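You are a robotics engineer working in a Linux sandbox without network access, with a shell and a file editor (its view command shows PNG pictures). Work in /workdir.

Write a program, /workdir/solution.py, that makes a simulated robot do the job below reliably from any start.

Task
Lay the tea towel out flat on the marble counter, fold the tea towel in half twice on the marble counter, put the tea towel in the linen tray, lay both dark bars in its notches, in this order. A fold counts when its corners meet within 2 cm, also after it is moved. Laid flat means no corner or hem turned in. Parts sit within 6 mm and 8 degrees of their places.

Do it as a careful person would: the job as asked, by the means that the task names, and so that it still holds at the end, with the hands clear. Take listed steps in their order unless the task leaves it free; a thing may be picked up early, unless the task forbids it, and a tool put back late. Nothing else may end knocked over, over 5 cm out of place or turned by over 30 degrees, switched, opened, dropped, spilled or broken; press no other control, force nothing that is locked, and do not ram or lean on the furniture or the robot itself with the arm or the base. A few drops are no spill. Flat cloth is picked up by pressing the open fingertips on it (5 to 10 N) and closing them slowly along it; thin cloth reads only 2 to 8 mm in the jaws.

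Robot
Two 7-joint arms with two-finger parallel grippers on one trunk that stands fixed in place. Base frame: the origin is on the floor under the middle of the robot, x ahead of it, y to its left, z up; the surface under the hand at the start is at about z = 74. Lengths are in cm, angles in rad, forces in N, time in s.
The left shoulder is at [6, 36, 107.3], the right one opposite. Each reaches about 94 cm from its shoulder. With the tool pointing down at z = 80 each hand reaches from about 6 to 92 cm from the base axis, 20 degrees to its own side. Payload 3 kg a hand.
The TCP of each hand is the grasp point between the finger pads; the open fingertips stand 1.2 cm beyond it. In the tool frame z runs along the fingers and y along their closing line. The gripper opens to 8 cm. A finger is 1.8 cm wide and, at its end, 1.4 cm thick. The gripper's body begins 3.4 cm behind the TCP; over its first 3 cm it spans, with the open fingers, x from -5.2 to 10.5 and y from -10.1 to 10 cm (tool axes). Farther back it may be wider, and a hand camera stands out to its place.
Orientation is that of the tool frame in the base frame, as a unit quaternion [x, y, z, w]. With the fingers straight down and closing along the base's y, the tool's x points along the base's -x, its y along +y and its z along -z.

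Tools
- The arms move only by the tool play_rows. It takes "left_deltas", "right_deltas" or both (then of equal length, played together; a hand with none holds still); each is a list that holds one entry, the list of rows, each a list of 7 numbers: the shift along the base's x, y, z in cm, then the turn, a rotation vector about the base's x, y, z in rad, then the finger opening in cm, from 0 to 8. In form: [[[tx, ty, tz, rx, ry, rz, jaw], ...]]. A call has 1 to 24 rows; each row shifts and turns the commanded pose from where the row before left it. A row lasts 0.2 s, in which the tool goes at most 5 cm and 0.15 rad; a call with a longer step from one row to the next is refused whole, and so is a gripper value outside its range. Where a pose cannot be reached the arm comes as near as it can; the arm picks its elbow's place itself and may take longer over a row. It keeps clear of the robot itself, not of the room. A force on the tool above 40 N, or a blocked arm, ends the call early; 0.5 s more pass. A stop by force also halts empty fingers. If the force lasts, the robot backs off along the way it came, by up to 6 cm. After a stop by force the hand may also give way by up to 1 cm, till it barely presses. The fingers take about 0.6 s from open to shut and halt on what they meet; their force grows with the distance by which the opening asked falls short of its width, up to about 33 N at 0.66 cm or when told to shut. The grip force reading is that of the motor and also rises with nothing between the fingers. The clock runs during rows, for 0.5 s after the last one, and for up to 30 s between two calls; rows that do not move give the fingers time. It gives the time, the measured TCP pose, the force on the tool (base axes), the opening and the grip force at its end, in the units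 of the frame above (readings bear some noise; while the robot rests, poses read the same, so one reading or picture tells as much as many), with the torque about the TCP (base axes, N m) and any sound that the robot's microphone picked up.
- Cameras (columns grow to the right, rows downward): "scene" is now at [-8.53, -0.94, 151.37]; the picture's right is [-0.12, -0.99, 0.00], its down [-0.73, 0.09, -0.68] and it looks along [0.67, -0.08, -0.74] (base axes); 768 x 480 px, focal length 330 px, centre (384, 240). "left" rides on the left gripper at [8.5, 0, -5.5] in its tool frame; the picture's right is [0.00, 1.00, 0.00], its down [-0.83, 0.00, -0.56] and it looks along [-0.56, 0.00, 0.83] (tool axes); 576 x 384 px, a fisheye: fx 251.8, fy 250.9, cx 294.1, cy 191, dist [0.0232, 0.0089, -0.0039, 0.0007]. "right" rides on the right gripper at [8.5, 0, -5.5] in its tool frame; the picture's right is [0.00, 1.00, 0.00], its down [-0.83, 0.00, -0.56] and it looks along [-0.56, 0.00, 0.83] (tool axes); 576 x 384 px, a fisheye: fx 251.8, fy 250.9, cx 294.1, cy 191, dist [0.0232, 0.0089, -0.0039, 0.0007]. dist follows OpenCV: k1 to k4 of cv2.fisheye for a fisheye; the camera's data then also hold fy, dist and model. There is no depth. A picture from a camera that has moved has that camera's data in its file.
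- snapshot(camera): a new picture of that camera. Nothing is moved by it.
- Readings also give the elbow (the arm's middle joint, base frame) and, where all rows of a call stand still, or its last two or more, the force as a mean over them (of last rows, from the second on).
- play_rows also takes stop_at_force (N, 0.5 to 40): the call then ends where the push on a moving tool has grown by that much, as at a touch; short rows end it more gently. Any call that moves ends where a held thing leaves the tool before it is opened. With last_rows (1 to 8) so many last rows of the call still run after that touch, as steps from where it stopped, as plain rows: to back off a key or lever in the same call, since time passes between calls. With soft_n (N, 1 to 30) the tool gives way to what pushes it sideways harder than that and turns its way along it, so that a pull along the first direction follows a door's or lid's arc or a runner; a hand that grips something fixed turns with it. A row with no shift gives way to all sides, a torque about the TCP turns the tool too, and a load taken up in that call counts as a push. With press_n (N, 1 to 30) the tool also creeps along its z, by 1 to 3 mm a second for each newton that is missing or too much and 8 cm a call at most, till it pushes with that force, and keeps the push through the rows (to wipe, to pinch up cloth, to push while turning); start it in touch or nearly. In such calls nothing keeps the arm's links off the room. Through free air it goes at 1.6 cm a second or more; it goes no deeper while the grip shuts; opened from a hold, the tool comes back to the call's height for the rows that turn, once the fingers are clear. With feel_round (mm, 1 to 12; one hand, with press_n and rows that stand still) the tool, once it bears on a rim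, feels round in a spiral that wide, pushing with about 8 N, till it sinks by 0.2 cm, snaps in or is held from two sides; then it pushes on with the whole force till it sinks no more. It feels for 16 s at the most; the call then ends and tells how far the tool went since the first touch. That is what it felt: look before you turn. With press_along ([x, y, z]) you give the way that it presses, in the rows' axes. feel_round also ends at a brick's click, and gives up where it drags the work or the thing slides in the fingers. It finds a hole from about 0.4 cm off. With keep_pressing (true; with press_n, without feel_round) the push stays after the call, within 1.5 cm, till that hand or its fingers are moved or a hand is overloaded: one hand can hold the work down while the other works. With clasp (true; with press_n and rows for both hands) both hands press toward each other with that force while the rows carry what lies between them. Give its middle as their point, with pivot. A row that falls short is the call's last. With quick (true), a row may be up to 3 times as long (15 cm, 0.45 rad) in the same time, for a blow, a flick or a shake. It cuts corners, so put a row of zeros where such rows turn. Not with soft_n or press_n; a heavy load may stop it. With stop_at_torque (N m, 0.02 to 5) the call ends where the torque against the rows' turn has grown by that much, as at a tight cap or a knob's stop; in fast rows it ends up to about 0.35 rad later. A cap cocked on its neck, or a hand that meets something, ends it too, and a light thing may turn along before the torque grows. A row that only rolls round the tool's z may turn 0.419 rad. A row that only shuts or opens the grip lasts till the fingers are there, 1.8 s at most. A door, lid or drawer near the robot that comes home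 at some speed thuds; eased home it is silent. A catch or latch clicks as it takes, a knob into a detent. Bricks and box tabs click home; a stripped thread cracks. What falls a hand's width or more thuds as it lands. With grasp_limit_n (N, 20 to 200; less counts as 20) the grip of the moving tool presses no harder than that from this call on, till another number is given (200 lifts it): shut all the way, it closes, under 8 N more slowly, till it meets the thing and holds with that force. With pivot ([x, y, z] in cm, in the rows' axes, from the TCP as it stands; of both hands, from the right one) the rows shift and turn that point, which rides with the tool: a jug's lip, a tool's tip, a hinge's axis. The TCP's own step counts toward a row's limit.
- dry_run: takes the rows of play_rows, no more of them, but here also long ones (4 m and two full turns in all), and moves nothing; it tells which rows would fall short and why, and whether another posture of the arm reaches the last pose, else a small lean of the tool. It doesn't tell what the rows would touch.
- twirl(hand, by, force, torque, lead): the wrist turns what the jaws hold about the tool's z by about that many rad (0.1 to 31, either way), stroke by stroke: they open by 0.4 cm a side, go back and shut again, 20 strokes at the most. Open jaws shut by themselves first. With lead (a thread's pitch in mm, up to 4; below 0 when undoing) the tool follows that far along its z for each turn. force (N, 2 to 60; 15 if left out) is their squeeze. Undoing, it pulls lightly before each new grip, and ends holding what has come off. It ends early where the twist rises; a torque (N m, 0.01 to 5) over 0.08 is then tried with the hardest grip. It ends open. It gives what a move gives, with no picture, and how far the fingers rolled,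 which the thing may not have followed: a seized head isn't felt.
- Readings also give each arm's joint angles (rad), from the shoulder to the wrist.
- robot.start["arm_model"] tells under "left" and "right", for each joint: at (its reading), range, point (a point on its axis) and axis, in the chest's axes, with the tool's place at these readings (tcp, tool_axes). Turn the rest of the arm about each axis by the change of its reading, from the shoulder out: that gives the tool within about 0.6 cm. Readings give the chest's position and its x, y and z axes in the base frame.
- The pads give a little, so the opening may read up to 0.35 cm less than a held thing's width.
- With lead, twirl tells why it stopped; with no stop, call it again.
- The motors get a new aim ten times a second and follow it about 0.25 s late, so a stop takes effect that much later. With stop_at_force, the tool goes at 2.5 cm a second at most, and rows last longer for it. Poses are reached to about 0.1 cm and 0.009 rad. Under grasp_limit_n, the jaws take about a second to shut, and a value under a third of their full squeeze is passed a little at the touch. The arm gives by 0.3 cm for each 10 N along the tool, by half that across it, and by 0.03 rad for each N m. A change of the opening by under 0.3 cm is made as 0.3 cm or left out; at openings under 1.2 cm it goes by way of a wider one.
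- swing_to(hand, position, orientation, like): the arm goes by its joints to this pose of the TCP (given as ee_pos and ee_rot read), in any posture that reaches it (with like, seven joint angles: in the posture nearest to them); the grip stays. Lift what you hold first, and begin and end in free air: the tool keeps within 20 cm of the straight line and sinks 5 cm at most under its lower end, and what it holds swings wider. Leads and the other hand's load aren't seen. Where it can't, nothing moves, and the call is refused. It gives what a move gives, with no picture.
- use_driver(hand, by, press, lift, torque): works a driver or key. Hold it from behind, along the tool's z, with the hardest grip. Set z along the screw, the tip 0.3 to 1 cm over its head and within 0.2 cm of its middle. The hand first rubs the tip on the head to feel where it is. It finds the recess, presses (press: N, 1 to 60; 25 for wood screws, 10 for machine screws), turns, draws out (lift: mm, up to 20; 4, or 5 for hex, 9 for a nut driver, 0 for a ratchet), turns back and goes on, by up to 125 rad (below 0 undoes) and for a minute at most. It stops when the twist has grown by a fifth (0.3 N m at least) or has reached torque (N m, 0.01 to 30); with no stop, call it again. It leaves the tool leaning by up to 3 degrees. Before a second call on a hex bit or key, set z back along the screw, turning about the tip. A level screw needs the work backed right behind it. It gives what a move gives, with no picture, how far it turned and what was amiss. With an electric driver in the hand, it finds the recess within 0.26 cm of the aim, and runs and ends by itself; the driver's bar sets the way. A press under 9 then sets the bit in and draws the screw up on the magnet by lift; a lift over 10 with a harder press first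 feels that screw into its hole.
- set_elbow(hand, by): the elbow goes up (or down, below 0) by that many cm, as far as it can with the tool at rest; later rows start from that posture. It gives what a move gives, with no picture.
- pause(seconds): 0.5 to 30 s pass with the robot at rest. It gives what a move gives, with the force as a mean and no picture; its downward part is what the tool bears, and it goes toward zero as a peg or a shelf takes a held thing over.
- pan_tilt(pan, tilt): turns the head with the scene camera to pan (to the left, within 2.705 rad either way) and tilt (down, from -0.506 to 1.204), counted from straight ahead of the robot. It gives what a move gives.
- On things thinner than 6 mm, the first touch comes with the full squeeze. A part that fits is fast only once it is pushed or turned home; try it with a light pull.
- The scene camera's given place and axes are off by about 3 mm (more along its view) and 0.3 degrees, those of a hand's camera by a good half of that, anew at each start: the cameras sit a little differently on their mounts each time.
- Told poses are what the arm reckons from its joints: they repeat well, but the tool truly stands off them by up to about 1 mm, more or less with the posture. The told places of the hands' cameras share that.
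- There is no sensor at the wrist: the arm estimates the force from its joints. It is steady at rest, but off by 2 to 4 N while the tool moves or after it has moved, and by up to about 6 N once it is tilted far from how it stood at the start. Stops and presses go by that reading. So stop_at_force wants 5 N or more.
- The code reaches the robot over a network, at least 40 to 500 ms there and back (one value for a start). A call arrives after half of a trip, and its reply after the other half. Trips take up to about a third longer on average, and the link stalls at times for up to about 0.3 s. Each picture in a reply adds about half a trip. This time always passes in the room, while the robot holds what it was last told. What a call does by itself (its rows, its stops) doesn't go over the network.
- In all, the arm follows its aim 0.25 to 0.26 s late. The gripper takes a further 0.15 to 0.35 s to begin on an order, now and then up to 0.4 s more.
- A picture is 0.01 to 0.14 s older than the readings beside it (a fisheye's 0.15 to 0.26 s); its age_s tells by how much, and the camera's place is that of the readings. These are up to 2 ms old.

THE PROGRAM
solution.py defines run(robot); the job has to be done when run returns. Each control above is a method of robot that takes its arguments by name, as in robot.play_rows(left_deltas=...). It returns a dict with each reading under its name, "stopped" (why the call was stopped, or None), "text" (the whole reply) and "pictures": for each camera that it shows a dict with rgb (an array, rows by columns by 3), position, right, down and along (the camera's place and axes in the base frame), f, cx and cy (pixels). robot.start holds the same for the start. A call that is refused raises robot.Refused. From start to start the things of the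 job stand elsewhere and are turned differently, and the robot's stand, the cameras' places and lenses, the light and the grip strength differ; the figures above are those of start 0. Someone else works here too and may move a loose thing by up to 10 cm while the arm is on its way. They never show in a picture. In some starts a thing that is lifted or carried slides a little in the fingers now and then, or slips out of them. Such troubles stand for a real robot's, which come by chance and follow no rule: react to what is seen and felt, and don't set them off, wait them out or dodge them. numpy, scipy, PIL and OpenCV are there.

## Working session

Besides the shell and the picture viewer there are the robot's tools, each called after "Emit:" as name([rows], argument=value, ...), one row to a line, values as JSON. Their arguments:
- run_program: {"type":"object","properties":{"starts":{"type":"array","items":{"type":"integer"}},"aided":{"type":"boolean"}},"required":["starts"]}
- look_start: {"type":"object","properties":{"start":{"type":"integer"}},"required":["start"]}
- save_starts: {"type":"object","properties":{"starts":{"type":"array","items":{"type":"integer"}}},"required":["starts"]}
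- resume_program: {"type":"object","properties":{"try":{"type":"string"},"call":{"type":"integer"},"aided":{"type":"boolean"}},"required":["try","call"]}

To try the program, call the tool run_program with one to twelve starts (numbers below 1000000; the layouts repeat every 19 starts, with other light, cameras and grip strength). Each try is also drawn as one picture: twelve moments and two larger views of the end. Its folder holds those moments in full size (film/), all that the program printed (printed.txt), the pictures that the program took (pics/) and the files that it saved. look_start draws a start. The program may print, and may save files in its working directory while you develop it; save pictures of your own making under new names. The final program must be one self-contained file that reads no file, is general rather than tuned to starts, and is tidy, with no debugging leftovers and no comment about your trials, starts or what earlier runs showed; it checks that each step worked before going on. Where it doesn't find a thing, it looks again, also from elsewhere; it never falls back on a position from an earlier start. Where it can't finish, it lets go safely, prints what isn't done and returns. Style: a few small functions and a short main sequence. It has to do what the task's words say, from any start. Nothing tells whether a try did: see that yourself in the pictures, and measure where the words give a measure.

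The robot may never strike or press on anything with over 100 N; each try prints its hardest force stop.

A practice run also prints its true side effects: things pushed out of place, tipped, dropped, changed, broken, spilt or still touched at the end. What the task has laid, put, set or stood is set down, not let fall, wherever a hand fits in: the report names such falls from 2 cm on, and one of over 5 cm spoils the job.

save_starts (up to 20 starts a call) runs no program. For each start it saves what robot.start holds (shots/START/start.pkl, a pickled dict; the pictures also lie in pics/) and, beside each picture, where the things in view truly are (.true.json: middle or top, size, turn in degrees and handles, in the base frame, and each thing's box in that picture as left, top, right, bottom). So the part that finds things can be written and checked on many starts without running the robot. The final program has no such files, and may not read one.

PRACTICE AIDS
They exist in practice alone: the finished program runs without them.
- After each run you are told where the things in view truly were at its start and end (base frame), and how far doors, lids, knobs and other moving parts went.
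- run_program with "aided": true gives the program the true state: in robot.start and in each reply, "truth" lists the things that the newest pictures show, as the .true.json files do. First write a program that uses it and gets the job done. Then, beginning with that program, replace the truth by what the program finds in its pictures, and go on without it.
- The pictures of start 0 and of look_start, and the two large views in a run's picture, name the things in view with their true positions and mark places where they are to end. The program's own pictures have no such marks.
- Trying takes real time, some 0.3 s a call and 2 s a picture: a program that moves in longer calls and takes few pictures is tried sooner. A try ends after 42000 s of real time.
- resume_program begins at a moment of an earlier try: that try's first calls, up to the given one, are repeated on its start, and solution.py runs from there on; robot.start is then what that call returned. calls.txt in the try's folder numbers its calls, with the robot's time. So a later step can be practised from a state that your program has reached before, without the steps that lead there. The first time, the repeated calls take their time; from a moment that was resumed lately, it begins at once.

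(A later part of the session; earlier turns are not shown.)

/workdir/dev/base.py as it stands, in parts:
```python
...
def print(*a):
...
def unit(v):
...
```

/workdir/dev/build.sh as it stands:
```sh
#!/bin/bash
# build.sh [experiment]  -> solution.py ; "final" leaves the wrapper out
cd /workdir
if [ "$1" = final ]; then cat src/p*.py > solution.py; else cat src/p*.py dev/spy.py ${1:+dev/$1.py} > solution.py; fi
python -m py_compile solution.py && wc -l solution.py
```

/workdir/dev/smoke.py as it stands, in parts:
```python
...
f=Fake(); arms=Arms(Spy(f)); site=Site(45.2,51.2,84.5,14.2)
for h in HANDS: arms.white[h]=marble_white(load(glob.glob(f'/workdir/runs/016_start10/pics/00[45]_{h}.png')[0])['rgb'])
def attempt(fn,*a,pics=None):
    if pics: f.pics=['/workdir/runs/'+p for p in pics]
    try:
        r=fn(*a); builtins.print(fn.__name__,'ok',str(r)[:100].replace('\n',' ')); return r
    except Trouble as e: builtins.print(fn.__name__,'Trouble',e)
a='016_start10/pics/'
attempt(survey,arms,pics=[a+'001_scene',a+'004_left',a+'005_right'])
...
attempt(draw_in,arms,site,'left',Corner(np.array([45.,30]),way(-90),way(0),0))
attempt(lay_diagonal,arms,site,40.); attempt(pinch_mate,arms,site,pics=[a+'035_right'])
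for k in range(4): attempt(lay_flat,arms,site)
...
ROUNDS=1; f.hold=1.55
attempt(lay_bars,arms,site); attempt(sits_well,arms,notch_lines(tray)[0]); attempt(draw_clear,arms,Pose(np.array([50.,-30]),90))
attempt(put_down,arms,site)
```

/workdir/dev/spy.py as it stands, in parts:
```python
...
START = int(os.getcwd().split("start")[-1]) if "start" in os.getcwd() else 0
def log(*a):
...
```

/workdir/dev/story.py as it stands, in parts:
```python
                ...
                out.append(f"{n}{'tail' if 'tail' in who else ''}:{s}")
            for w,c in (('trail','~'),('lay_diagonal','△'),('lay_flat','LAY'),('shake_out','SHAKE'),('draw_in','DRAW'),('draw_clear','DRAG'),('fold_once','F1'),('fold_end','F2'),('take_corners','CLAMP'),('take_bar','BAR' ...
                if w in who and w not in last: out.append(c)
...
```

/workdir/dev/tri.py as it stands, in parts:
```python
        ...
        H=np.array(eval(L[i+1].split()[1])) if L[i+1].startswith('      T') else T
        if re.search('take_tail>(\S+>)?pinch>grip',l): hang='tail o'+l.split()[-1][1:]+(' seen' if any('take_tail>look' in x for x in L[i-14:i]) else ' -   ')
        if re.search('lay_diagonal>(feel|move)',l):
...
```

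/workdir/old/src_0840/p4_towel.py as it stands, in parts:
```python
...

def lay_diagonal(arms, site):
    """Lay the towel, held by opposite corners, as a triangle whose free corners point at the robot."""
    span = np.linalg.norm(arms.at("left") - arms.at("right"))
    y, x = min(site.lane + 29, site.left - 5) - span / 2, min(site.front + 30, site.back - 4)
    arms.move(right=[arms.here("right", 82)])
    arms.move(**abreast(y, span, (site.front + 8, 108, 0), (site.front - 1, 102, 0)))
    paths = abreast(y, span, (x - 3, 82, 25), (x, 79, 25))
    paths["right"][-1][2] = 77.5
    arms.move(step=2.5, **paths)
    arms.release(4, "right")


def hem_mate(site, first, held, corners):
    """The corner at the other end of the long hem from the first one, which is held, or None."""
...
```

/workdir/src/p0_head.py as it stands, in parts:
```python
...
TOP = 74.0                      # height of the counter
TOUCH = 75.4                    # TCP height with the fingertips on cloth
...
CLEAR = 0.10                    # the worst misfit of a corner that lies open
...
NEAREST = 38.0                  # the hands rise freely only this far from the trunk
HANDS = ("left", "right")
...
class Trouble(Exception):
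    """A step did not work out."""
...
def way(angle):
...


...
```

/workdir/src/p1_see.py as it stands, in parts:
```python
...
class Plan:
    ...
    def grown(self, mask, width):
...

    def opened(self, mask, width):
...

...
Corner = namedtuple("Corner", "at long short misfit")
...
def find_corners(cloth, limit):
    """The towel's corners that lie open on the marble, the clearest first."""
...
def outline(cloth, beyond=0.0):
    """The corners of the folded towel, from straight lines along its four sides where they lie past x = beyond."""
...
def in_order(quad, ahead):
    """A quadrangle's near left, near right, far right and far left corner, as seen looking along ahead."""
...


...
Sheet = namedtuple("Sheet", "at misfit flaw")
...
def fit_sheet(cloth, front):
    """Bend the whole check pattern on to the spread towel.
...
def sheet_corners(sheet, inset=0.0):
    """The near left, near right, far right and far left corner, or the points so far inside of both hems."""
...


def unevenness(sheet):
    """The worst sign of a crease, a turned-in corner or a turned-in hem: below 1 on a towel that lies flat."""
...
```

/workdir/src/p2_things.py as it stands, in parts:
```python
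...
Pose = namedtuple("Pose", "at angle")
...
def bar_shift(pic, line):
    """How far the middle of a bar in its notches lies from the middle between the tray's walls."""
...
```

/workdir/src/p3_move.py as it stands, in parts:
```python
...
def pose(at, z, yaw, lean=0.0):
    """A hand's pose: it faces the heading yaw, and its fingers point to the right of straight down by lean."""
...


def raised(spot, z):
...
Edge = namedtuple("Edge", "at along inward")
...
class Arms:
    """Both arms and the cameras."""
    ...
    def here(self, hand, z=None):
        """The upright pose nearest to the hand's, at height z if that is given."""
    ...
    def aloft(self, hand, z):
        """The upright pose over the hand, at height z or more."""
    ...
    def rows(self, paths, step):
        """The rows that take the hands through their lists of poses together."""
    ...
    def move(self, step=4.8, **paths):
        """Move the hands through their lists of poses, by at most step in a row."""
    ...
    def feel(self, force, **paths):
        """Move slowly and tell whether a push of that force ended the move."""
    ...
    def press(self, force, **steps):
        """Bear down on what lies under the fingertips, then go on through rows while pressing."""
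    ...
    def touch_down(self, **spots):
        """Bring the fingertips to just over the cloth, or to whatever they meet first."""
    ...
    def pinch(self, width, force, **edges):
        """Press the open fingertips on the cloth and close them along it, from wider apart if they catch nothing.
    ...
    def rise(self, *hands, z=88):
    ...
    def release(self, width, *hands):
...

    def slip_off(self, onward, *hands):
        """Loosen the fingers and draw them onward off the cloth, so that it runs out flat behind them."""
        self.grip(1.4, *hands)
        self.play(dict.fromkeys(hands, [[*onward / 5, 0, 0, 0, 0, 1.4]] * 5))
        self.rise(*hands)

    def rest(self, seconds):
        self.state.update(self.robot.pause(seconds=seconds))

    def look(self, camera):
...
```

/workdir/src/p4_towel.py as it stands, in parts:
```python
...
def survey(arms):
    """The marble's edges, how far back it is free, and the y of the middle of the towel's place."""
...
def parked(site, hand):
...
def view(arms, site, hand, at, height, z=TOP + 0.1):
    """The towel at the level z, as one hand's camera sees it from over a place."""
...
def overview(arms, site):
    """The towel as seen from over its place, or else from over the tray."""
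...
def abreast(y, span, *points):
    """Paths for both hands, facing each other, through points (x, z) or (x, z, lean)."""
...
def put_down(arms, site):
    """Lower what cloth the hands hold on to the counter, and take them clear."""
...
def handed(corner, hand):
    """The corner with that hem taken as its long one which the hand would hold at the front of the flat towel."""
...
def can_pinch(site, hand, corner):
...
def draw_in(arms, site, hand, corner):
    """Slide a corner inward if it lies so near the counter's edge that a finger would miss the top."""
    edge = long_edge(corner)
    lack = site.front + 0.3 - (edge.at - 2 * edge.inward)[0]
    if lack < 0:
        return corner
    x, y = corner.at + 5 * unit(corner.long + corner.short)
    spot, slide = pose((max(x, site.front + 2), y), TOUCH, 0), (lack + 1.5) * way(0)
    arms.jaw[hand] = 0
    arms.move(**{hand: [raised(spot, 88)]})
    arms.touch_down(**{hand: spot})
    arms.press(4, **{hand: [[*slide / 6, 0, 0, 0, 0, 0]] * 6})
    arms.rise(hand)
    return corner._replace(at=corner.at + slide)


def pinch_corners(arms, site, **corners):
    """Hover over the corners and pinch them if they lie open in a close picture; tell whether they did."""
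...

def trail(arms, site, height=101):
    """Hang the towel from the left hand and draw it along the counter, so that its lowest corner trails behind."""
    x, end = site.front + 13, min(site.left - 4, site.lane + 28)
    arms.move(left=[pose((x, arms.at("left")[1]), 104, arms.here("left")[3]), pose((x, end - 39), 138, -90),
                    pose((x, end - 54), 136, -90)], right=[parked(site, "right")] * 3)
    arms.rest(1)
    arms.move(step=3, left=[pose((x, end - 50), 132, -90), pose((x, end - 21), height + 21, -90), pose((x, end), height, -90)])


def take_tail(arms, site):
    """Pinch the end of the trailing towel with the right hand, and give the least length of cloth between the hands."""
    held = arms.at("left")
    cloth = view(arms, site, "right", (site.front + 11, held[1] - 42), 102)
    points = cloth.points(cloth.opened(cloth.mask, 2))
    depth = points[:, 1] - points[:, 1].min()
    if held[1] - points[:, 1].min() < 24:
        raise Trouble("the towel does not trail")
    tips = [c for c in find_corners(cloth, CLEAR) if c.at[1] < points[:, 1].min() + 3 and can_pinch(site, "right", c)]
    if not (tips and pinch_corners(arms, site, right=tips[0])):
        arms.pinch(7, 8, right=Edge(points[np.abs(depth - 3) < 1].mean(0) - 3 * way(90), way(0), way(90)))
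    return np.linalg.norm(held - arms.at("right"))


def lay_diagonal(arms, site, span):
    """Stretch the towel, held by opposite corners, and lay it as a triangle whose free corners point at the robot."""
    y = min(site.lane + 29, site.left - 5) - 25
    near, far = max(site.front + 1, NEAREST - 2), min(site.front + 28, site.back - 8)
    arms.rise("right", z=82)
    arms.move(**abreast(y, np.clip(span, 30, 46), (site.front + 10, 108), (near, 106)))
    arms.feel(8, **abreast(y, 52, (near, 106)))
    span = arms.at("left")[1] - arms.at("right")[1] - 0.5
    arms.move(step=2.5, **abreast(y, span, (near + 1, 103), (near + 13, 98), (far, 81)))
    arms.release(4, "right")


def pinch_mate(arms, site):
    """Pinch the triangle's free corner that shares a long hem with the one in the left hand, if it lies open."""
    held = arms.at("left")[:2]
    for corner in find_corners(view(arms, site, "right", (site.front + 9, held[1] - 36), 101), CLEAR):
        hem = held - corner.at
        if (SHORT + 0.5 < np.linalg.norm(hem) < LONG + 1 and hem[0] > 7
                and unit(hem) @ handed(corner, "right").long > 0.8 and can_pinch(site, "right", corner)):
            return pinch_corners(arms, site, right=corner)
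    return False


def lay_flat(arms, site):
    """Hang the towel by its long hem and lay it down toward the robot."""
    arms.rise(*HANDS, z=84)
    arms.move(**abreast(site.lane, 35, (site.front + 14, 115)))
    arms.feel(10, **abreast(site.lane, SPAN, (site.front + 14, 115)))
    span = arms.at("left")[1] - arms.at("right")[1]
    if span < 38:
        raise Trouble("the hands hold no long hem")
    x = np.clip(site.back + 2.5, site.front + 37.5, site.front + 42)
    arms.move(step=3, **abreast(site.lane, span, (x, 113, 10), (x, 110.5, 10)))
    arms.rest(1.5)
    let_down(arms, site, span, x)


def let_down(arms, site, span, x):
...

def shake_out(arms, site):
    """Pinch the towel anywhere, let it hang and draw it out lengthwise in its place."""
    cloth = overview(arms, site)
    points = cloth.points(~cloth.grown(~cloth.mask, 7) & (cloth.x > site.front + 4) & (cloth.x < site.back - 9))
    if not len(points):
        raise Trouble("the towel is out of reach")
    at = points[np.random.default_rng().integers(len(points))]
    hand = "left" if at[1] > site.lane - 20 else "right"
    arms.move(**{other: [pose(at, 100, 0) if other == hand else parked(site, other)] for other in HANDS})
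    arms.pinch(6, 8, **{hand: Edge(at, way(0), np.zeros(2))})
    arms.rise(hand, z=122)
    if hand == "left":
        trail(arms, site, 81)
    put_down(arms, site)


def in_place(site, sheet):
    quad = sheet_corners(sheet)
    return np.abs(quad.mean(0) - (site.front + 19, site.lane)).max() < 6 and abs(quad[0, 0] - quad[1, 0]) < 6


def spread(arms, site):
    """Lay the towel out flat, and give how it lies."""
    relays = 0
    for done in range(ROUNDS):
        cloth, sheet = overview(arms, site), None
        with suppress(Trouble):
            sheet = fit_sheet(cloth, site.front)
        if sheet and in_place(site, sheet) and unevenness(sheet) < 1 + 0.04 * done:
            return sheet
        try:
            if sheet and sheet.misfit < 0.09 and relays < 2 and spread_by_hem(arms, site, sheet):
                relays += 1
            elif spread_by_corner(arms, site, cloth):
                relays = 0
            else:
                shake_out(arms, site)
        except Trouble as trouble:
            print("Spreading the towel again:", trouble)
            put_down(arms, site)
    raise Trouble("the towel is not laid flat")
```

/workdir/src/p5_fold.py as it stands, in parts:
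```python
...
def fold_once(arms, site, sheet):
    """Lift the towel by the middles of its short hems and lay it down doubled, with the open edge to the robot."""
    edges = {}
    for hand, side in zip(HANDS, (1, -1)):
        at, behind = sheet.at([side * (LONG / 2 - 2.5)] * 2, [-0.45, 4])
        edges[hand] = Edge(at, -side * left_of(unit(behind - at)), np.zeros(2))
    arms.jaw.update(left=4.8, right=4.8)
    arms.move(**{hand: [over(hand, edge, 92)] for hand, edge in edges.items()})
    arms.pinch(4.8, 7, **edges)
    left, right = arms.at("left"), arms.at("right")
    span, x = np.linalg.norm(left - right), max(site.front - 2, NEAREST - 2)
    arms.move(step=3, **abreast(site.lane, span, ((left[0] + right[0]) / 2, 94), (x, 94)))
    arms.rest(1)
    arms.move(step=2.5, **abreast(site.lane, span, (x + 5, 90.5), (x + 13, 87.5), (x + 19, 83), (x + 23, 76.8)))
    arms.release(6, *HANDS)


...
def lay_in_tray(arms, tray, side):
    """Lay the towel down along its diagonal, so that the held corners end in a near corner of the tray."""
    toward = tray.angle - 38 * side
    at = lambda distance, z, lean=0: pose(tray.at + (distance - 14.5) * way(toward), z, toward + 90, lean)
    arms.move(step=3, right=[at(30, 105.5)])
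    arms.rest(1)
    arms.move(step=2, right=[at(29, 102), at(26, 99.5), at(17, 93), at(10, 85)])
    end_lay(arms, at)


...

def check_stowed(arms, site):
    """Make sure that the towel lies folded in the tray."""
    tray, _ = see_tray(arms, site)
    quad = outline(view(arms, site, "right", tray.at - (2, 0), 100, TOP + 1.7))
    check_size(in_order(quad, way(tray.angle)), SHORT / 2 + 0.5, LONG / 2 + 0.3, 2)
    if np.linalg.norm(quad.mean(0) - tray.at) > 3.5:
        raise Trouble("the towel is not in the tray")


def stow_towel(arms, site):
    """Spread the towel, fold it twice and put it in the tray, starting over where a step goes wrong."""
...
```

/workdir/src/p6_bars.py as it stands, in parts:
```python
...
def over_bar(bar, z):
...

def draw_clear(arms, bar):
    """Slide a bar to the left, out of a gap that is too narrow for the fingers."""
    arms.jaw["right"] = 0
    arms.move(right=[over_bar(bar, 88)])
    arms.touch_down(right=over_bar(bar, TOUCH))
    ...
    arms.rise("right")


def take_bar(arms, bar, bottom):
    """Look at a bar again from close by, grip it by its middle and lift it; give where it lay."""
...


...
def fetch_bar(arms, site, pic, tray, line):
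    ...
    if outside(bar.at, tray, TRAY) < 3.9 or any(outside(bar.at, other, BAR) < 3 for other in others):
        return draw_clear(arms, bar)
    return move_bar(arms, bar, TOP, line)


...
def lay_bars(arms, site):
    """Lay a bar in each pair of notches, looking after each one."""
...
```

```bash
cd /workdir && cp -r src old/src_1500 && python - <<'E'
def sub(path, old, new):
    s=open(path).read(); assert old in s, (path, old[:60]); open(path,'w').write(s.replace(old,new,1))
def between(path, a, b, new):
    s=open(path).read(); i=s.index(a); j=s.index(b,i) if b else len(s); open(path,'w').write(s[:i]+new+s[j:])

between('src/p3_move.py','    def slip_off','    def rest','''    def stroke(self, force, width, **strokes):
        """Press the fingertips on something at one pose and slide it to another."""
        self.jaw.update(dict.fromkeys(strokes, width))
        self.move(**{hand: [raised(start, 88)] for hand, (start, _) in strokes.items()})
        self.touch_down(**{hand: start for hand, (start, _) in strokes.items()})
        self.press(force, **self.rows({hand: [raised(end, self.at(hand)[2])] for hand, (_, end) in strokes.items()}, 1.4))
        self.rise(*strokes)

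''')
P='src/p4_towel.py'
between(P,'    x, y = corner.at + 5 * unit','    return corner._replace(at=corner.at + slide)','''    x, y = corner.at + 5 * unit(corner.long + corner.short)
    at, slide = np.array([max(x, site.front + 2), y]), (lack + 1.5) * way(0)
    arms.stroke(4, 0, **{hand: (pose(at, TOUCH, 0), pose(at + slide, TOUCH, 0))})
''')
between(P,'def trail','def lay_diagonal','''def trail(arms, site, height=101):
    """Hang the towel from the left hand and draw it along the counter, so that its lowest corner trails behind."""
    x, end = site.front + 13, min(site.left - 4, site.lane + 28)
    arms.move(left=[pose((x, arms.at("left")[1]), 104, arms.here("left")[3]), pose((x, end - 39), 138, -90),
                    pose((x, end - 54), 136, -90)], right=[parked(site, "right")] * 3)
    arms.rest(1)
    arms.move(step=3, left=[pose((x, end - 50), 132, -90), pose((x, end - 21), height + 21, -90), pose((x, end), height, -90)])
    return end


def pinch_tail(arms, site, hand, head):
    """Pinch the trailing end of a towel that was drawn along to y = head."""
    cloth = view(arms, site, hand, (site.front + 11, head - 42), 102)
    points = cloth.points(cloth.opened(cloth.mask, 2))
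    depth = points[:, 1] - points[:, 1].min()
    if hand == "right" and head - points[:, 1].min() < 22:
        raise Trouble("the towel does not trail")
    arms.pinch(7, 8, **{hand: Edge(points[np.abs(depth - 3) < 1].mean(0) - 3 * way(90), way(0), way(90))})


''')
between(P,'def lay_diagonal','def pinch_mate','''def lay_diagonal(arms, site):
    """Stretch the towel, held by opposite corners, and lay it as a triangle whose free corners point at the robot."""
    y, span = min(site.lane + 29, site.left - 5) - 25, np.linalg.norm(arms.at("left") - arms.at("right"))
    near, far = max(site.front - 3, NEAREST - 2), min(site.front + 30, site.back - 7)
    arms.rise("right", z=82)
    arms.move(**abreast(y, np.clip(span, 30, 46), (site.front + 10, 108), (near, 106)))
    arms.feel(8, **abreast(y, 51, (near, 106)))
    span = arms.at("left")[1] - arms.at("right")[1] - 2
    arms.move(step=2.5, **abreast(y, span, (near, 100), (near + 7, 96), (far, 84)))
    arms.release(4, "right")


''')
between(P,'    let_down(arms, site, span, x)\n','def shake_out','''    arms.move(step=3.5, **abreast(site.lane, span, (x - 8, 105.5, 10), (x - 33.5, 79.8)))
    arms.release(5, *HANDS)


def smooth(arms, site, sheet):
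    """Slide the towel till its near hem hangs over the counter's edge and falls open, and draw it back."""
    near, far = sheet.at([14, -14], [-8.5] * 2), sheet.at([14, -14], [13.5] * 2)
    far[:, 0] += site.front + 1.5 - near[:, 0]
    for points, x in ((near, site.front + 1.5), (far, min(site.front + 33, site.back - 4))):
        ys = points[:, 1] - points[:, 1].mean() + site.lane
        arms.stroke(4, 8, **{hand: (pose(at, TOUCH, 0), pose((x, y), TOUCH, 0)) for hand, at, y in zip(HANDS, points, ys)})
        far[:, 1] += site.lane - points[:, 1].mean()


def spread_by_hem(arms, site, cloth, sheet):
    """Lay a nearly flat towel down anew by its two near corners, if they lie open."""
    corners = find_corners(cloth, CLEAR + 0.03)
    hem = {hand: c for hand, at in zip(HANDS, sheet_corners(sheet)) for c in corners
           if np.linalg.norm(c.at - at) < 2 and can_pinch(site, hand, c)}
    if len(hem) < 2 or not pinch_corners(arms, site, **hem):
        return False
    lay_flat(arms, site)
    return True


def spread_by_corner(arms, site, cloth):
    """From one corner, get the one opposite, then the other end of its long hem, and lay the towel down."""
    corners = [c for c in find_corners(cloth, CLEAR + 0.02) if can_pinch(site, "left", c) and c.at[1] > site.lane - 20]
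    corners.sort(key=lambda c: c.misfit + 0.02 * (handed(c, "left") is not c))
    arms.move(right=[arms.aloft("right", 95), parked(site, "right")])
    if not any(pinch_corners(arms, site, left=corner) for corner in corners[:3]):
        pinch_tail(arms, site, "left", shake_out(arms, site))
    for _ in range(3):
        pinch_tail(arms, site, "right", trail(arms, site))
        lay_diagonal(arms, site)
        if pinch_mate(arms, site):
            return lay_flat(arms, site)
    raise Trouble("the second corner does not show")


''')
between(P,'def shake_out','def in_place','''def shake_out(arms, site):
    """Pinch the towel anywhere, let it hang and draw it out lengthwise; give the y that it was drawn to."""
    cloth = overview(arms, site)
    points = cloth.points(~cloth.grown(~cloth.mask, 6) & (cloth.x > site.front + 4) & (cloth.x < site.back - 9))
    if not len(points):
        raise Trouble("the towel is out of reach")
    at = points[np.random.default_rng().integers(len(points))]
    hand = "left" if at[1] > site.lane - 20 else "right"
    arms.move(**{other: [pose(at, 100, 0) if other == hand else parked(site, other)] for other in HANDS})
    arms.pinch(6, 8, **{hand: Edge(at, way(0), np.zeros(2))})
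    arms.rise(hand, z=122)
    if hand == "right":
        raise Trouble("the towel has to come back to its place")
    head = trail(arms, site, 81)
    arms.release(4, "left")
    return head


''')
between(P,'def spread(arms',None,'''def spread(arms, site):
    """Lay the towel out flat, and give how it lies."""
    remedies = 0
    for done in range(ROUNDS):
        cloth, sheet = overview(arms, site), None
        with suppress(Trouble):
            sheet = fit_sheet(cloth, site.front)
        if remedies % 2 and sheet and in_place(site, sheet) and unevenness(sheet) < 1 + 0.04 * done:
            return sheet
        try:
            if not sheet or sheet.misfit > 0.1 or remedies > 4:
                remedies = 0
                spread_by_corner(arms, site, cloth)
            elif remedies % 2 == 0:
                remedies += 1
                smooth(arms, site, sheet)
            else:
                remedies += 1
                spread_by_hem(arms, site, cloth, sheet)
        except Trouble as trouble:
            print("Spreading the towel again:", trouble)
            put_down(arms, site)
    raise Trouble("the towel is not laid flat")
''')
P='src/p5_fold.py'
sub(P,'[-0.45, 4]','[-0.7, 4]')
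between(P,'    arms.move(step=2, right=[at(29, 102)','def check_stowed','''    arms.move(step=2, right=[at(29, 102), at(26, 99.5), at(17, 93), at(10, 85), at(6.5, 82, 15)])
    arms.feel(10, right=[at(3.8, 79.4, 20)])
    arms.release(4, "right")


''')
between('src/p6_bars.py','def draw_clear','def take_bar','')
sub('src/p6_bars.py','        return draw_clear(arms, bar)\n','        return arms.stroke(5, 0, right=(over_bar(bar, TOUCH), over_bar(bar._replace(at=bar.at + (0, 15)), TOUCH)))\n')
s=open('dev/story.py').read().replace("('draw_clear','DRAG')","('fetch_bar>stroke','DRAG'),('smooth','SMOOTH')"); open('dev/story.py','w').write(s)
s=open('dev/smoke.py').read().replace("attempt(lay_diagonal,arms,site,40.)","attempt(lay_diagonal,arms,site)").replace("; attempt(draw_clear,arms,Pose(np.array([50.,-30]),90))",""); open('dev/smoke.py','w').write(s)
s=open('dev/tri.py').read().replace(r"take_tail>(\S+>)?pinch>grip","_tail>pinch>grip"); open('dev/tri.py','w').write(s)
E
cat > dev/f3.py <<'E'


TRIES, ROUNDS = 1, 6
_fold_again = fold_again
def pat(arms, site, side):
    quad = in_order(outline(view(arms, site, "left", (max(site.front - 2, NEAREST - 2) + 14, site.lane - 13 * side), 99, TOP + 0.9)), way(0))
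    corner, opposite = quad[[1, 3] if side > 0 else [0, 2]]
    arms.jaw["left"] = 0
    arms.touch_down(left=pose(corner + 2.5 * unit(opposite - corner), TOUCH, 0)); arms.press(6, left=[]); arms.rise("left")
def fold_again(arms, site, side):
    side = _fold_again(arms, site, side)
    if START % 2: pat(arms, site, side)
    return side
def sits_well(arms, line):
    arms.move(right=[pose(line.at + 3 * way(line.angle - 90), 90, line.angle - 90)])
    log("   line", P(line))
    bar_shift(arms.look("right"), line)
    return True
def trial(robot):
    global ROUNDS
    arms = Arms(robot)
    site = survey(arms)
    try: stow_towel(arms, site)
    except Trouble as trouble: print("Not done:", trouble)
    ROUNDS = 5
    arms.move(left=[parked(site, "left")])
    try: lay_bars(arms, site)
    except Trouble as trouble: print("Not done:", trouble)
E
cat > dev/smoke2.py <<'E'
s=open('/workdir/dev/smoke.py').read()
exec(s[:s.index("for h in HANDS: arms.white")]); exec(s[s.index("def attempt"):s.index("a='016_start10")])
f.pics=['/workdir/shots/10/pics/000_left']
shape=np.zeros((42,2)); shape[0]=(65,14); shape[6]=(0.5,22.5); shape[1]=(17.5,0)
sh=Sheet(lambda p,q:(np.polynomial.legendre.legvander2d(np.divide(p,22.5),np.divide(q,17.5),(6,5))@shape).squeeze(),.05,.2)
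attempt(smooth,arms,site,sh); attempt(fold_once,arms,site,sh); attempt(lay_flat,arms,site); attempt(lay_diagonal,arms,site)
attempt(draw_in,arms,site,'left',Corner(np.array([45.,30]),way(-90),way(0),0))
cl=attempt(overview,arms,site)
attempt(spread_by_hem,arms,site,cl,sh); attempt(spread_by_corner,arms,site,cl); attempt(shake_out,arms,site); attempt(pinch_tail,arms,site,'left',60)
attempt(lay_in_tray,arms,Pose(np.array([73.,-37]),0),-1)
E
dev/build.sh f3 && python dev/smoke2.py; grep smooth /tmp/log.txt | cut -c1-150
```

```text
1218 solution.py
smooth ok None
fold_once ok None
lay_flat ok None
lay_diagonal ok None
draw_in ok Corner(at=array([49., 30.]), long=array([ 6.123234e-17, -1.000000e+00]), short=array([1., 0.]), misf
overview ok <__main__.Cloth object at 0x7f07bccc7230>
spread_by_hem ok False
spread_by_corner Trouble the towel does not trail
shake_out ok 42.2
pinch_tail ok None
lay_in_tray ok None
1 [2] attempt>smooth>stroke>move L[56.8,28.0,88.0] F[0,0,0] o8.0 R[56.2,0.0,88.0] F[0,0,0] o8.0
2 [3] attempt>smooth>stroke>touch_down>move L[56.8,28.0,80.5] F[0,0,0] o8.0 R[56.2,-0.0,80.5] F[0,0,0] o8.0
3 [5] attempt>smooth>stroke>touch_down>feel L[56.8,28.0,76.2] F[0,0,0] o8.0 R[56.2,-0.0,76.2] F[0,0,0] o8.0
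4 [8] attempt>smooth>stroke>press L[46.7,28.2,76.2] F[0,0,0] o8.0 R[46.7,0.2,76.2] F[0,0,0] o8.0
5 [9] attempt>smooth>stroke>rise>move L[46.7,28.2,88.0] F[0,0,0] o8.0 R[46.7,0.2,88.0] F[0,0,0] o8.0
6 [11] attempt>smooth>stroke>move L[68.7,28.2,88.0] F[0,0,0] o8.0 R[68.7,0.2,88.0] F[0,0,0] o8.0
7 [12] attempt>smooth>stroke>touch_down>move L[68.7,28.2,80.5] F[0,0,0] o8.0 R[68.7,0.2,80.5] F[0,0,0] o8.0
8 [14] attempt>smooth>stroke>touch_down>feel L[68.7,28.2,76.2] F[0,0,0] o8.0 R[68.7,0.2,76.2] F[0,0,0] o8.0
9 [17] attempt>smooth>stroke>press L[78.2,28.2,76.2] F[0,0,0] o8.0 R[78.2,0.2,76.2] F[0,0,0] o8.0
10 [18] attempt>smooth>stroke>rise>move L[78.2,28.2,88.0] F[0,0,0] o8.0 R[78.2,0.2,88.0] F[0,0,0] o8.0
```

Emit:
run_program(starts=[100,101,102,104,105,106], aided=true)

```text
start 100: the program ran to its end; ended at 696 s after 277 calls; force stops 0; side effects: none; picture: runs/044_start100/film.png
truly, at the start (base frame, cm): tea towel middle [70.6, 23.6, 76.0], its own corners [[55.2, 24.0, 74.1], [67.8, 17.2, 74.1], [82.7, 29.5, 74.1], [75.1, 29.5, 75.4]], 21% lying open; marble counter top [75.0, -9.0, 74.0], turned 90.0 degrees; linen tray top [73.5, -47.0, 74.8], turned -90.0 degrees; dark bar middle [50.3, -46.6, 74.8], turned -90.0 degrees; dark bar middle [55.4, -50.1, 74.8], turned 94.0 degrees; mailer leaflet middle [93.9, 4.0, 88.7], turned -86.0 degrees; linen tray middle [73.5, -47.0, 76.3], turned -90.0 degrees
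truly, at the end (base frame, cm): tea towel middle [58.3, 29.2, 76.1], its own corners [[49.8, 20.2, 74.1], [61.8, 18.3, 75.4], [61.6, 20.8, 74.1], [56.7, 25.2, 75.9]], 18% lying open; marble counter top [75.0, -9.0, 74.0], turned 90.0 degrees; linen tray top [73.7, -47.0, 74.8], turned -90.0 degrees; dark bar middle [79.8, -47.0, 78.0], turned -90.0 degrees; dark bar middle [67.8, -47.0, 78.0], turned 90.0 degrees; linen tray middle [73.7, -47.0, 76.3], turned -90.0 degrees; hopper lid middle [80.5, -68.3, 74.7], turned -90.0 degrees; copper hopper middle [70.5, -72.8, 76.3], turned -90.0 degrees; wing nut middle [55.0, 47.5, 75.2], turned -120.0 degrees; grounds drawer middle [56.4, -72.8, 76.3], turned -90.0 degrees; thick washer middle [66.5, 48.5, 74.4], turned -90.0 degrees; ring burr middle [79.5, -78.3, 75.1], turned -20.0 degrees; wing nut middle [59.5, 54.5, 75.2], turned -70.0 degrees; pusher block middle [74.0, 47.5, 75.8], turned -90.0 degrees; thick washer middle [67.5, 55.0, 74.4], turned -90.0 degrees; follower disc middle [78.0, 55.0, 75.8], turned -90.0 degrees
truly, parts that move: blue mailer left front ear turns from 90 (shut) to 0 (open) degrees: -0 at the start, -0 to -0 on the way, -0 at the end; blue mailer left outer wall turns from 90 (shut) to 0 (open) degrees: -0 at the start, -0 to -0 on the way, -0 at the end; blue mailer front wall turns from 90 (shut) to 0 (open) degrees: -0 at the start, -0 to -0 on the way, -0 at the end; blue mailer right front ear turns from 90 (shut) to 0 (open) degrees: -0 at the start, -0 to -0 on the way, -0 at the end; blue mailer right outer wall turns from 90 (shut) to 0 (open) degrees: -0 at the start, -0 to -0 on the way, -0 at the end; blue mailer right wall top turns from 90 (shut) to 0 (open) degrees: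 -0 at the start, -0 to -0 on the way, -0 at the end; blue mailer right inner wall turns from 90 (shut) to 0 (open) degrees: -0 at the start, -0 to -0 on the way, -0 at the end

start 101: the program ran to its end; ended at 797 s after 333 calls; force stops 0; side effects: none; picture: runs/044_start101/film.png
truly, at the start (base frame, cm): tea towel middle [59.9, 17.5, 75.9], its own corners [[44.7, 15.0, 74.1], [59.5, 10.9, 74.2], [68.0, 27.4, 74.1], [58.7, 15.3, 80.3]], 20% lying open; marble counter top [70.0, -14.0, 74.0], turned 90.0 degrees; linen tray top [68.5, -52.0, 74.8], turned -90.0 degrees; dark bar middle [44.4, -49.2, 74.8], turned -87.0 degrees; dark bar middle [49.7, -51.8, 74.8], turned -95.0 degrees; mailer leaflet middle [86.4, -7.9, 88.7], turned -98.0 degrees; linen tray middle [68.5, -52.0, 76.3], turned -90.0 degrees
truly, at the end (base frame, cm): tea towel middle [53.0, 29.6, 76.3], its own corners [[52.7, 20.8, 74.4], [47.6, 27.5, 76.6], [50.0, 18.1, 74.1], [48.1, 28.5, 74.8]], 15% lying open; marble counter top [70.0, -14.0, 74.0], turned 90.0 degrees; linen tray top [68.7, -52.0, 74.8], turned -90.0 degrees; dark bar middle [74.7, -52.2, 78.0], turned -90.0 degrees; dark bar middle [62.6, -52.0, 78.0], turned -90.0 degrees; linen tray middle [68.7, -52.0, 76.3], turned -90.0 degrees; hopper lid middle [75.5, -73.3, 74.7], turned -90.0 degrees; copper hopper middle [65.5, -77.8, 76.3], turned -90.0 degrees; wing nut middle [50.0, 42.5, 75.2], turned -120.0 degrees; thick washer middle [61.5, 43.5, 74.4], turned -90.0 degrees; grounds drawer middle [51.4, -77.8, 76.3], turned -90.0 degrees; wing nut middle [54.5, 49.5, 75.2], turned -70.0 degrees; pusher block middle [69.0, 42.5, 75.8], turned -90.0 degrees; ring burr middle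 [74.5, -83.3, 75.1], turned -20.0 degrees; thick washer middle [62.5, 50.0, 74.4], turned -90.0 degrees; follower disc middle [73.0, 50.0, 75.8], turned -90.0 degrees
truly, parts that move: blue mailer left front ear turns from 90 (shut) to 0 (open) degrees: -0 at the start, -0 to -0 on the way, -0 at the end

start 102: the program ran to its end; ended at 289 s after 139 calls; force stops 0; side effects: none; picture: runs/044_start102/film.png
truly, at the start (base frame, cm): tea towel middle [57.1, 19.9, 76.0], its own corners [[41.4, 24.2, 74.1], [53.5, 14.0, 74.1], [69.8, 21.6, 74.1], [62.9, 31.0, 74.1]], 24% lying open; marble counter top [60.0, -14.0, 74.0], turned 90.0 degrees; linen tray top [58.5, -52.0, 74.8], turned -90.0 degrees; dark bar middle [34.4, -50.7, 74.8], turned -100.0 degrees; dark bar middle [40.2, -51.5, 74.8], turned -90.0 degrees; mailer leaflet middle [78.5, -10.1, 88.7], turned -98.0 degrees; linen tray middle [58.5, -52.0, 76.3], turned -90.0 degrees
truly, at the end (base frame, cm): tea towel middle [47.3, 5.7, 74.1], its own corners [[28.9, 25.0, 70.7], [33.5, -18.3, 74.9], [68.3, -14.2, 74.5], [60.0, 30.4, 74.5]], 97% lying open; marble counter top [60.0, -14.0, 74.0], turned 90.0 degrees; linen tray top [57.2, -42.5, 74.8], turned -110.0 degrees; dark bar middle [62.6, -45.1, 78.0], turned -110.0 degrees; dark bar middle [39.2, -48.8, 74.8], turned -98.0 degrees; linen tray middle [57.2, -42.5, 76.3], turned -110.0 degrees; wing nut middle [40.0, 42.5, 75.2], turned -120.0 degrees; thick washer middle [51.5, 43.5, 74.4], turned -90.0 degrees; wing nut middle [44.5, 49.5, 75.2], turned -70.0 degrees; pusher block middle [59.0, 42.5, 75.8], turned -90.0 degrees; thick washer middle [52.5, 50.0, 74.4], turned -90.0 degrees; follower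 disc middle [63.0, 50.0, 75.8], turned -90.0 degrees; press bar middle [38.5, 65.0, 74.9], turned -88.0 degrees; grounds drawer middle [41.4, -77.8, 76.3], turned -90.0 degrees; mailer leaflet middle [78.5, -10.1, 88.7], turned -98.0 degrees; copper hopper middle [55.5, -77.8, 76.3], turned -90.0 degrees
truly, parts that move: blue mailer left front ear turns from 90 (shut) to 0 (open) degrees: -0 at the start, -0 to -0 on the way, -0 at the end; blue mailer front wall turns from 90 (shut) to 0 (open) degrees: 0 at the start, 0 to 0 on the way, 0 at the end

start 104: the program ran to its end; ended at 315 s after 160 calls; force stops 1, the hardest at 53 N; side effects: none; picture: runs/044_start104/film.png
truly, at the start (base frame, cm): tea towel middle [51.8, 35.2, 76.2], its own corners [[35.4, 32.4, 74.1], [49.0, 28.6, 74.1], [62.5, 42.7, 74.1], [57.4, 38.5, 77.5]], 21% lying open; marble counter top [64.9, 1.0, 74.0], turned 90.0 degrees; linen tray top [63.5, -37.0, 74.8], turned -90.0 degrees; dark bar middle [39.1, -29.6, 74.8], turned -92.0 degrees; dark bar middle [45.3, -44.2, 74.8], turned -96.0 degrees; mailer leaflet middle [77.1, 3.1, 88.7], turned -77.0 degrees; linen tray middle [63.5, -37.0, 76.3], turned -90.0 degrees; copper hopper middle [60.5, -62.8, 76.3], turned -90.0 degrees; hopper lid middle [70.5, -58.3, 74.7], turned -90.0 degrees; grounds drawer middle [46.4, -62.8, 76.3], turned -90.0 degrees
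truly, at the end (base frame, cm): tea towel middle [51.6, 17.8, 74.3], its own corners [[44.9, 40.9, 74.1], [45.5, -4.6, 74.4], [42.9, -5.3, 74.1], [41.9, 39.7, 74.1]], 53% lying open; marble counter top [64.9, 1.0, 74.0], turned 90.0 degrees; linen tray top [63.4, -37.0, 74.8], turned -90.0 degrees; dark bar middle [69.3, -37.0, 78.0], turned -90.0 degrees; dark bar middle [57.3, -37.2, 78.0], turned -90.0 degrees; linen tray middle [63.4, -37.0, 76.3], turned -90.0 degrees; hopper lid middle [70.5, -58.3, 74.7], turned -90.0 degrees; copper hopper middle [60.5, -62.8, 76.3], turned -90.0 degrees; wing nut middle [45.0, 57.5, 75.2], turned -120.0 degrees; grounds drawer middle [46.4, -62.8, 76.3], turned -90.0 degrees; thick washer middle [56.5, 58.5, 74.4], turned -90.0 degrees; wing nut middle [49.5, 64.5, 75.2], turned -70.0 degrees; ring burr middle [69.5, -68.3, 75.1], turned -20.0 degrees; pusher block middle [64.0, 57.5, 75.8], turned -90.0 degrees; thick washer middle [57.5, 65.0, 74.4], turned -90.0 degrees; follower disc middle [68.0, 65.0, 75.8], turned -90.0 degrees
truly, parts that move: blue mailer front wall turns from 90 (shut) to 0 (open) degrees: 0 at the start, 0 to 0 on the way, 0 at the end; blue mailer right front ear turns from 90 (shut) to 0 (open) degrees: -0 at the start, -0 to -0 on the way, -0 at the end; blue mailer right outer wall turns from 90 (shut) to 0 (open) degrees: -0 at the start, -0 to -0 on the way, -0 at the end; blue mailer right inner wall turns from 90 (shut) to 0 (open) degrees: -0 at the start, -0 to -0 on the way, -0 at the end

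start 105: the program ran to its end; ended at 318 s after 168 calls; force stops 0; side effects: none; picture: runs/044_start105/film.png
truly, at the start (base frame, cm): tea towel middle [63.6, 40.9, 75.9], its own corners [[47.8, 39.8, 74.1], [59.6, 34.5, 74.1], [73.6, 47.7, 74.1], [64.0, 47.9, 74.3]], 23% lying open; marble counter top [74.9, 1.0, 74.0], turned 90.0 degrees; linen tray top [73.5, -37.0, 74.8], turned -90.0 degrees; dark bar middle [47.9, -31.1, 74.8], turned -93.0 degrees; dark bar middle [55.3, -25.5, 74.8], turned 82.0 degrees; mailer leaflet middle [92.6, 14.0, 88.7], turned -85.0 degrees; linen tray middle [73.5, -37.0, 76.3], turned -90.0 degrees
truly, at the end (base frame, cm): tea towel middle [60.8, 15.3, 74.1], its own corners [[43.9, 38.4, 73.1], [44.4, -5.9, 72.8], [77.3, -7.8, 74.1], [78.9, 37.0, 74.1]], 98% lying open; marble counter top [74.9, 1.0, 74.0], turned 90.0 degrees; linen tray top [73.0, -37.2, 74.8], turned -91.0 degrees; dark bar middle [79.0, -37.2, 78.0], turned -90.0 degrees; dark bar middle [67.0, -37.3, 78.0], turned 89.0 degrees; linen tray middle [73.0, -37.2, 76.3], turned -91.0 degrees; hopper lid middle [80.5, -58.3, 74.7], turned -90.0 degrees; copper hopper middle [70.5, -62.8, 76.3], turned -90.0 degrees; wing nut middle [55.0, 57.5, 75.2], turned -120.0 degrees; grounds drawer middle [56.4, -62.8, 76.3], turned -90.0 degrees; thick washer middle [66.5, 58.5, 74.4], turned -90.0 degrees; wing nut middle [59.5, 64.5, 75.2], turned -70.0 degrees; ring burr middle [79.5, -68.3, 75.1], turned -20.0 degrees; pusher block middle [74.0, 57.5, 75.8], turned -90.0 degrees; thick washer middle [67.5, 65.0, 74.4], turned -90.0 degrees; follower disc middle [78.0, 65.0, 75.8], turned -90.0 degrees
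truly, parts that move: blue mailer front wall turns from 90 (shut) to 0 (open) degrees: 0 at the start, 0 to 0 on the way, 0 at the end; blue mailer right front ear turns from 90 (shut) to 0 (open) degrees: -0 at the start, -0 to -0 on the way, -0 at the end; blue mailer right outer wall turns from 90 (shut) to 0 (open) degrees: -0 at the start, -0 to -0 on the way, -0 at the end; blue mailer right inner wall turns from 90 (shut) to 0 (open) degrees: -0 at the start, -0 to -0 on the way, -0 at the end

start 106: the program ran to its end; ended at 352 s after 173 calls; force stops 0; side effects: none; picture: runs/044_start106/film.png
truly, at the start (base frame, cm): tea towel middle [64.5, 23.9, 76.0], its own corners [[48.5, 22.6, 74.1], [63.2, 17.3, 74.1], [74.0, 31.6, 74.1], [65.2, 24.5, 80.3]], 22% lying open; marble counter top [70.0, -14.0, 74.0], turned 90.0 degrees; linen tray top [68.5, -52.0, 74.8], turned -90.0 degrees; dark bar middle [44.5, -38.0, 74.8], turned 82.0 degrees; dark bar middle [49.6, -50.7, 74.8], turned -90.0 degrees; pusher block middle [69.0, 42.5, 75.8], turned -90.0 degrees; thick washer middle [61.5, 43.5, 74.4], turned -90.0 degrees; linen tray middle [68.5, -52.0, 76.3], turned -90.0 degrees; wing nut middle [50.0, 42.5, 75.2], turned -120.0 degrees
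truly, at the end (base frame, cm): tea towel middle [53.1, 0.1, 74.5], its own corners [[50.4, -13.8, 76.2], [47.5, -13.8, 74.8], [45.5, -15.0, 74.3], [37.5, 12.3, 73.5]], 37% lying open; marble counter top [70.0, -14.0, 74.0], turned 90.0 degrees; linen tray top [68.5, -52.0, 74.8], turned -90.0 degrees; dark bar middle [74.4, -52.0, 78.0], turned 90.0 degrees; dark bar middle [62.5, -52.2, 78.0], turned -90.0 degrees; linen tray middle [68.5, -52.0, 76.3], turned -90.0 degrees; hopper lid middle [75.5, -73.3, 74.7], turned -90.0 degrees; copper hopper middle [65.5, -77.8, 76.3], turned -90.0 degrees; wing nut middle [50.0, 42.5, 75.2], turned -120.0 degrees; grounds drawer middle [51.4, -77.8, 76.3], turned -90.0 degrees; thick washer middle [61.5, 43.5, 74.4], turned -90.0 degrees; wing nut middle [54.5, 49.5, 75.2], turned -70.0 degrees; pusher block middle [69.0, 42.5, 75.8], turned -90.0 degrees; ring burr middle [74.5, -83.3, 75.1], turned -20.0 degrees; thick washer middle [62.5, 50.0, 74.4], turned -90.0 degrees; mailer leaflet middle [93.7, -24.3, 88.7], turned -90.0 degrees
truly, parts that move: blue mailer left front ear turns from 90 (shut) to 0 (open) degrees: -0 at the start, -0 to -0 on the way, -0 at the end; blue mailer front wall turns from 90 (shut) to 0 (open) degrees: 0 at the start, 0 to 0 on the way, 0 at the end; blue mailer right front ear turns from 90 (shut) to 0 (open) degrees: -0 at the start, -0 to -0 on the way, -0 at the end; blue mailer right outer wall turns from 90 (shut) to 0 (open) degrees: -0 at the start, -0 to -0 on the way, -0 at the end; blue mailer right inner wall turns from 90 (shut) to 0 (open) degrees: -0 at the start, -0 to -0 on the way, -0 at the end
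```

```bash
cd /workdir && mkdir -p keep && for d in runs/044_*; do mkdir -p keep/$(basename $d); cp -r $d/pics keep/$(basename $d)/; done; du -sh keep; python dev/story.py 44 40; python dev/tri.py 44 | sed 's/, /,/g'; python dev/lays.py 44 | sed 's/, /,/g'; grep -h "   survey" runs/044_*/log.txt
```

```text
61M	keep
s100 [0] 15:Lc0(1,0.25) ~ 24tail:Rc2(2,0.67) △ DRAW 43:Rc1(2,0.27) LAY U0.77@54(0.97) SMOOTH DRAW SHAKE 83:Lc2(18,0.94) ~ 96tail:Lc3(0,0.24) ~ 106tail:Rc2(2,0.24) △ 120:Rc1(2,0.27) LAY DRAW SHAKE 149:Lc1(9,0.27) ~ 162tail:Lc3(5,0.71) ~ {towel does not trail} SHAKE !184: the held thing left t 185:Lc3(4,0.84) ~ 198tail:Lc2(1,0.48) ~ {towel does not trail} SHAKE 221:Lc3(2,1.2) ~ 234tail:Lc0(1,0.62) ~ {towel does not trail} {towel is not laid flat} {towel is not folded and in the tray, and} BAR BAR shift-0.4 shift-0.3
s101 [0] 15:Lc0(6,0.39) ~ 25tail:Rc2(1,0.39) △ ~ 42tail:Rc2(1,0.27) △ ~ 59tail:Rc2(1,0.33) △ {second corner does not show} 80:Lc3(2,0.24) ~ {towel does not trail} SHAKE !101: the held thing left t 102:Lc3(3,0.9) ~ 116tail:Lc2(1,0.63) ~ 126tail:Rc0(5,0.57) △ ~ 144tail:Rc3(3,0.24) △ ~ 162tail:Rc0(9,0.21) △ {second corner does not show} 182:Lc3(12,0.81) ~ {towel does not trail} 200:Lc1(1,0.36) ~ 210tail:Rc3(5,0.24) △ ~ 228tail:Rc3(4,0.45) △ 242:Rc0(3,0.0) 246:Rc0(2,0.54) LAY SHAKE 266:Lc2(4,0.87) ~ 279tail:Lc0(5,0.27) ~ {towel does not trail} {towel is not laid flat} {towel is not folded and in the tray, and} BAR BAR shift0.1 shift0.4
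s102 [289] 15:Lc0(2,0.48) ~ 24tail:Rc2(2,0.44) △ 38:Rc1(1,0.22) LAY U0.86@49(0.97) SMOOTH U0.55@62(0.97) U0.56@65(0.97) SMOOTH U0.63@78(0.98) U0.65@81(0.98) SMOOTH {towel is not laid flat} {towel is not folded and in the tray, and} BAR {something is in the fingers' way} DRAG BAR BAR !130: the held thing left t {stopped in row 5 (right hand): the held } DRAG {bars are not both in their notches}
s104 [0] DRAW !19: the force on the tool 20:Lc0(2,0.24) ~ 29tail:Rc2(3,0.24) △ 43:Rc1(1,0.24) LAY U2.87@54(0.93) SMOOTH U2.43@67(0.93) U2.48@70(0.93) SMOOTH U1.09@83(0.96) F1 88:L0.44R0.22 strip96=2.8,2.4 F2 100:L0.29 strip107=2.8,2.5 F2 111:L0.48 strip118=3.4,2.5 F2 122:L0.29 {pinch catches one layer only} {towel is not folded and in the tray, and} BAR BAR shift-0.35 shift-0.5
s105 [0] 15:Lc0(2,0.0) 19:Lc0(2,0.15) ~ 28tail:Rc2(1,0.63) △ 42:Rc1(2,0.34) LAY U1.36@53(0.98) SMOOTH U1.25@66(0.99) U1.21@69(0.99) SMOOTH U1.54@82(0.97) U1.20@85(0.97) SMOOTH {towel is not laid flat} {towel is not folded and in the tray, and} BAR {something is in the fingers' way} BAR BAR {bar does not find the notches} BAR shift0.0 shift-0.4
s106 [0] 15:Lc0(2,0.36) ~ 24tail:Rc2(3,0.25) △ 38:Rc1(2,0.25) LAY U1.04@49(0.97) SMOOTH U1.15@62(0.96) DRAW 74:Lc0(2,0.23)Rc1(2,0.25) LAY U2.16@85(0.95) SMOOTH U1.00@98(0.97) F1 103:L0.0R0.25 107:L0.0 111:L0.48 strip119=5.3,3.5 F2 123:L0.29 strip130=5.1,2.3 F2 134:L1.01 pack140=29.2 {towel is out of shape} {towel is not folded and in the tray, and} BAR BAR shift0.15 shift0.0
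100 32 c0 tail o0.67 -    | 40: [24,31] | 51: [22,28] | out [17,21] d 41 z 74.6 0.52 [0.035] 
100 114 c0 tail o0.24 -    | 37: [29,28] | 51: [26,23] | out [14,12] d 35 z 74.1 0.39 [0.027] GOT
101 33 c0 tail o0.39 -    | 34: [22,29] | 43: [18,26] | out [11,19] d 33 z 74.1 0.39 [0.129] 
101 50 c0 tail o0.27 -    | 35: [25,29] | 44: [20,26] | out [14,19] d 34 z 74.1 0.41 [0.08] 
101 67 c0 tail o0.33 -    | 35: [25,30] | 46: [20,26] | out [13,20] d 34 z 74.1 0.4 [0.072] 
101 134 c0 tail o0.57 -    | 34: [21,28] | 49: [33,18] | out [32,14] d 35 z 66.0 0.33 [] 
101 152 c3 tail o0.24 -    | 46: [41,29] | 51: [41,29] | out [28,22] d 30 z 64.7 0.35 [] 
101 170 c3 tail o0.21 -    | 46: [23,31] | 51: [23,32] | out [4,16] d 4 z 74.1 0.38 [] 
101 218 c1 tail o0.24 -    | 40: [23,29] | 51: [19,24] | out [13,21] d 36 z 74.6 0.51 [] 
101 236 c1 tail o0.45 -    | 42: [23,28] | 51: [21,24] | out [14,20] d 38 z 74.8 0.45 [0.066] GOT
102 32 c0 tail o0.44 -    | 39: [24,31] | 51: [19,28] | out [14,23] d 40 z 74.2 0.47 [0.068] GOT
104 37 c0 tail o0.24 -    | 41: [26,30] | 51: [23,25] | out [18,21] d 41 z 74.2 0.52 [0.024] GOT
105 36 c0 tail o0.63 -    | 40: [22,28] | 51: [18,26] | out [12,21] d 41 z 74.1 0.44 [0.042] GOT
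106 32 c0 tail o0.25 -    | 42: [27,31] | 51: [23,27] | out [17,21] d 40 z 74.1 0.44 [0.04] GOT
44.100.54  c0[0.1,1.1,-0.1]o0.25 c1[-0.1,-1.9,-1.3]o0.27 span 41.2 hang z [77,77,109,110] | 0.97 75.4 [44.1,35.2,45.1,34.6] [74.8,74.2] 0.77
44.100.131  c0[-1.6,-3.2,0.1]o0.22 c1[0.0,-1.8,-1.2]o0.27 span 41.2 hang z [79,98,109,110] | 0.45 76.8 [43.2,31.0,26.1,25.3] [75.5,74.1]
44.101.257  c1[-0.1,1.3,-1.2]o0.18 c0[-0.1,-1.8,-0.8]o0.21 span 41.1 hang z [84,94,109,110] | 0.36 77.5 [41.7,29.2,26.4,25.4] [76.7,74.1]
44.102.49  c0[-0.1,1.6,-2.2]o0.24 c1[0.1,-1.0,-1.0]o0.18 span 41.2 hang z [76,78,108,110] | 0.97 75.2 [43.9,34.9,44.9,34.2] [74.1,74.8] 0.86
44.104.54  c0[-0.1,1.8,-1.1]o0.24 c1[0.0,-1.5,-1.3]o0.24 span 41.2 hang z [77,77,109,110] | 0.93 76.3 [45.2,34.7,41.1,35.0] [73.8,74.2] 2.87
44.105.53  c0[-0.5,1.0,-2.8]o0.15 c1[0.0,-1.3,-1.3]o0.21 span 41.2 hang z [78,79,108,109] | 0.98 75.7 [44.2,31.8,44.6,34.6] [74.3,74.1] 1.36
44.106.49  c0[-0.3,1.4,-0.8]o0.25 c1[0.0,-1.5,-1.2]o0.25 span 41.2 hang z [77,77,109,110] | 0.97 75.4 [44.1,35.0,44.9,34.7] [74.8,74.2] 1.04
44.106.85  c0[-0.9,0.8,-2.3]o0.23 c1[0.0,-1.7,-1.2]o0.25 span 41.2 hang z [77,77,108,109] | 0.95 75.8 [42.5,35.0,45.1,33.2] [74.1,74.2] 2.16
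   survey [45.5,41.8,70.8,8.0]
   survey [40.8,37.2,79.4,8.0]
   survey [30.5,37.0,71.4,8.0]
   survey [35.2,52.8,67.2,18.8]
   survey [45.2,52.2,81.6,18.2]
   survey [40.2,36.5,85.2,8.0]
```

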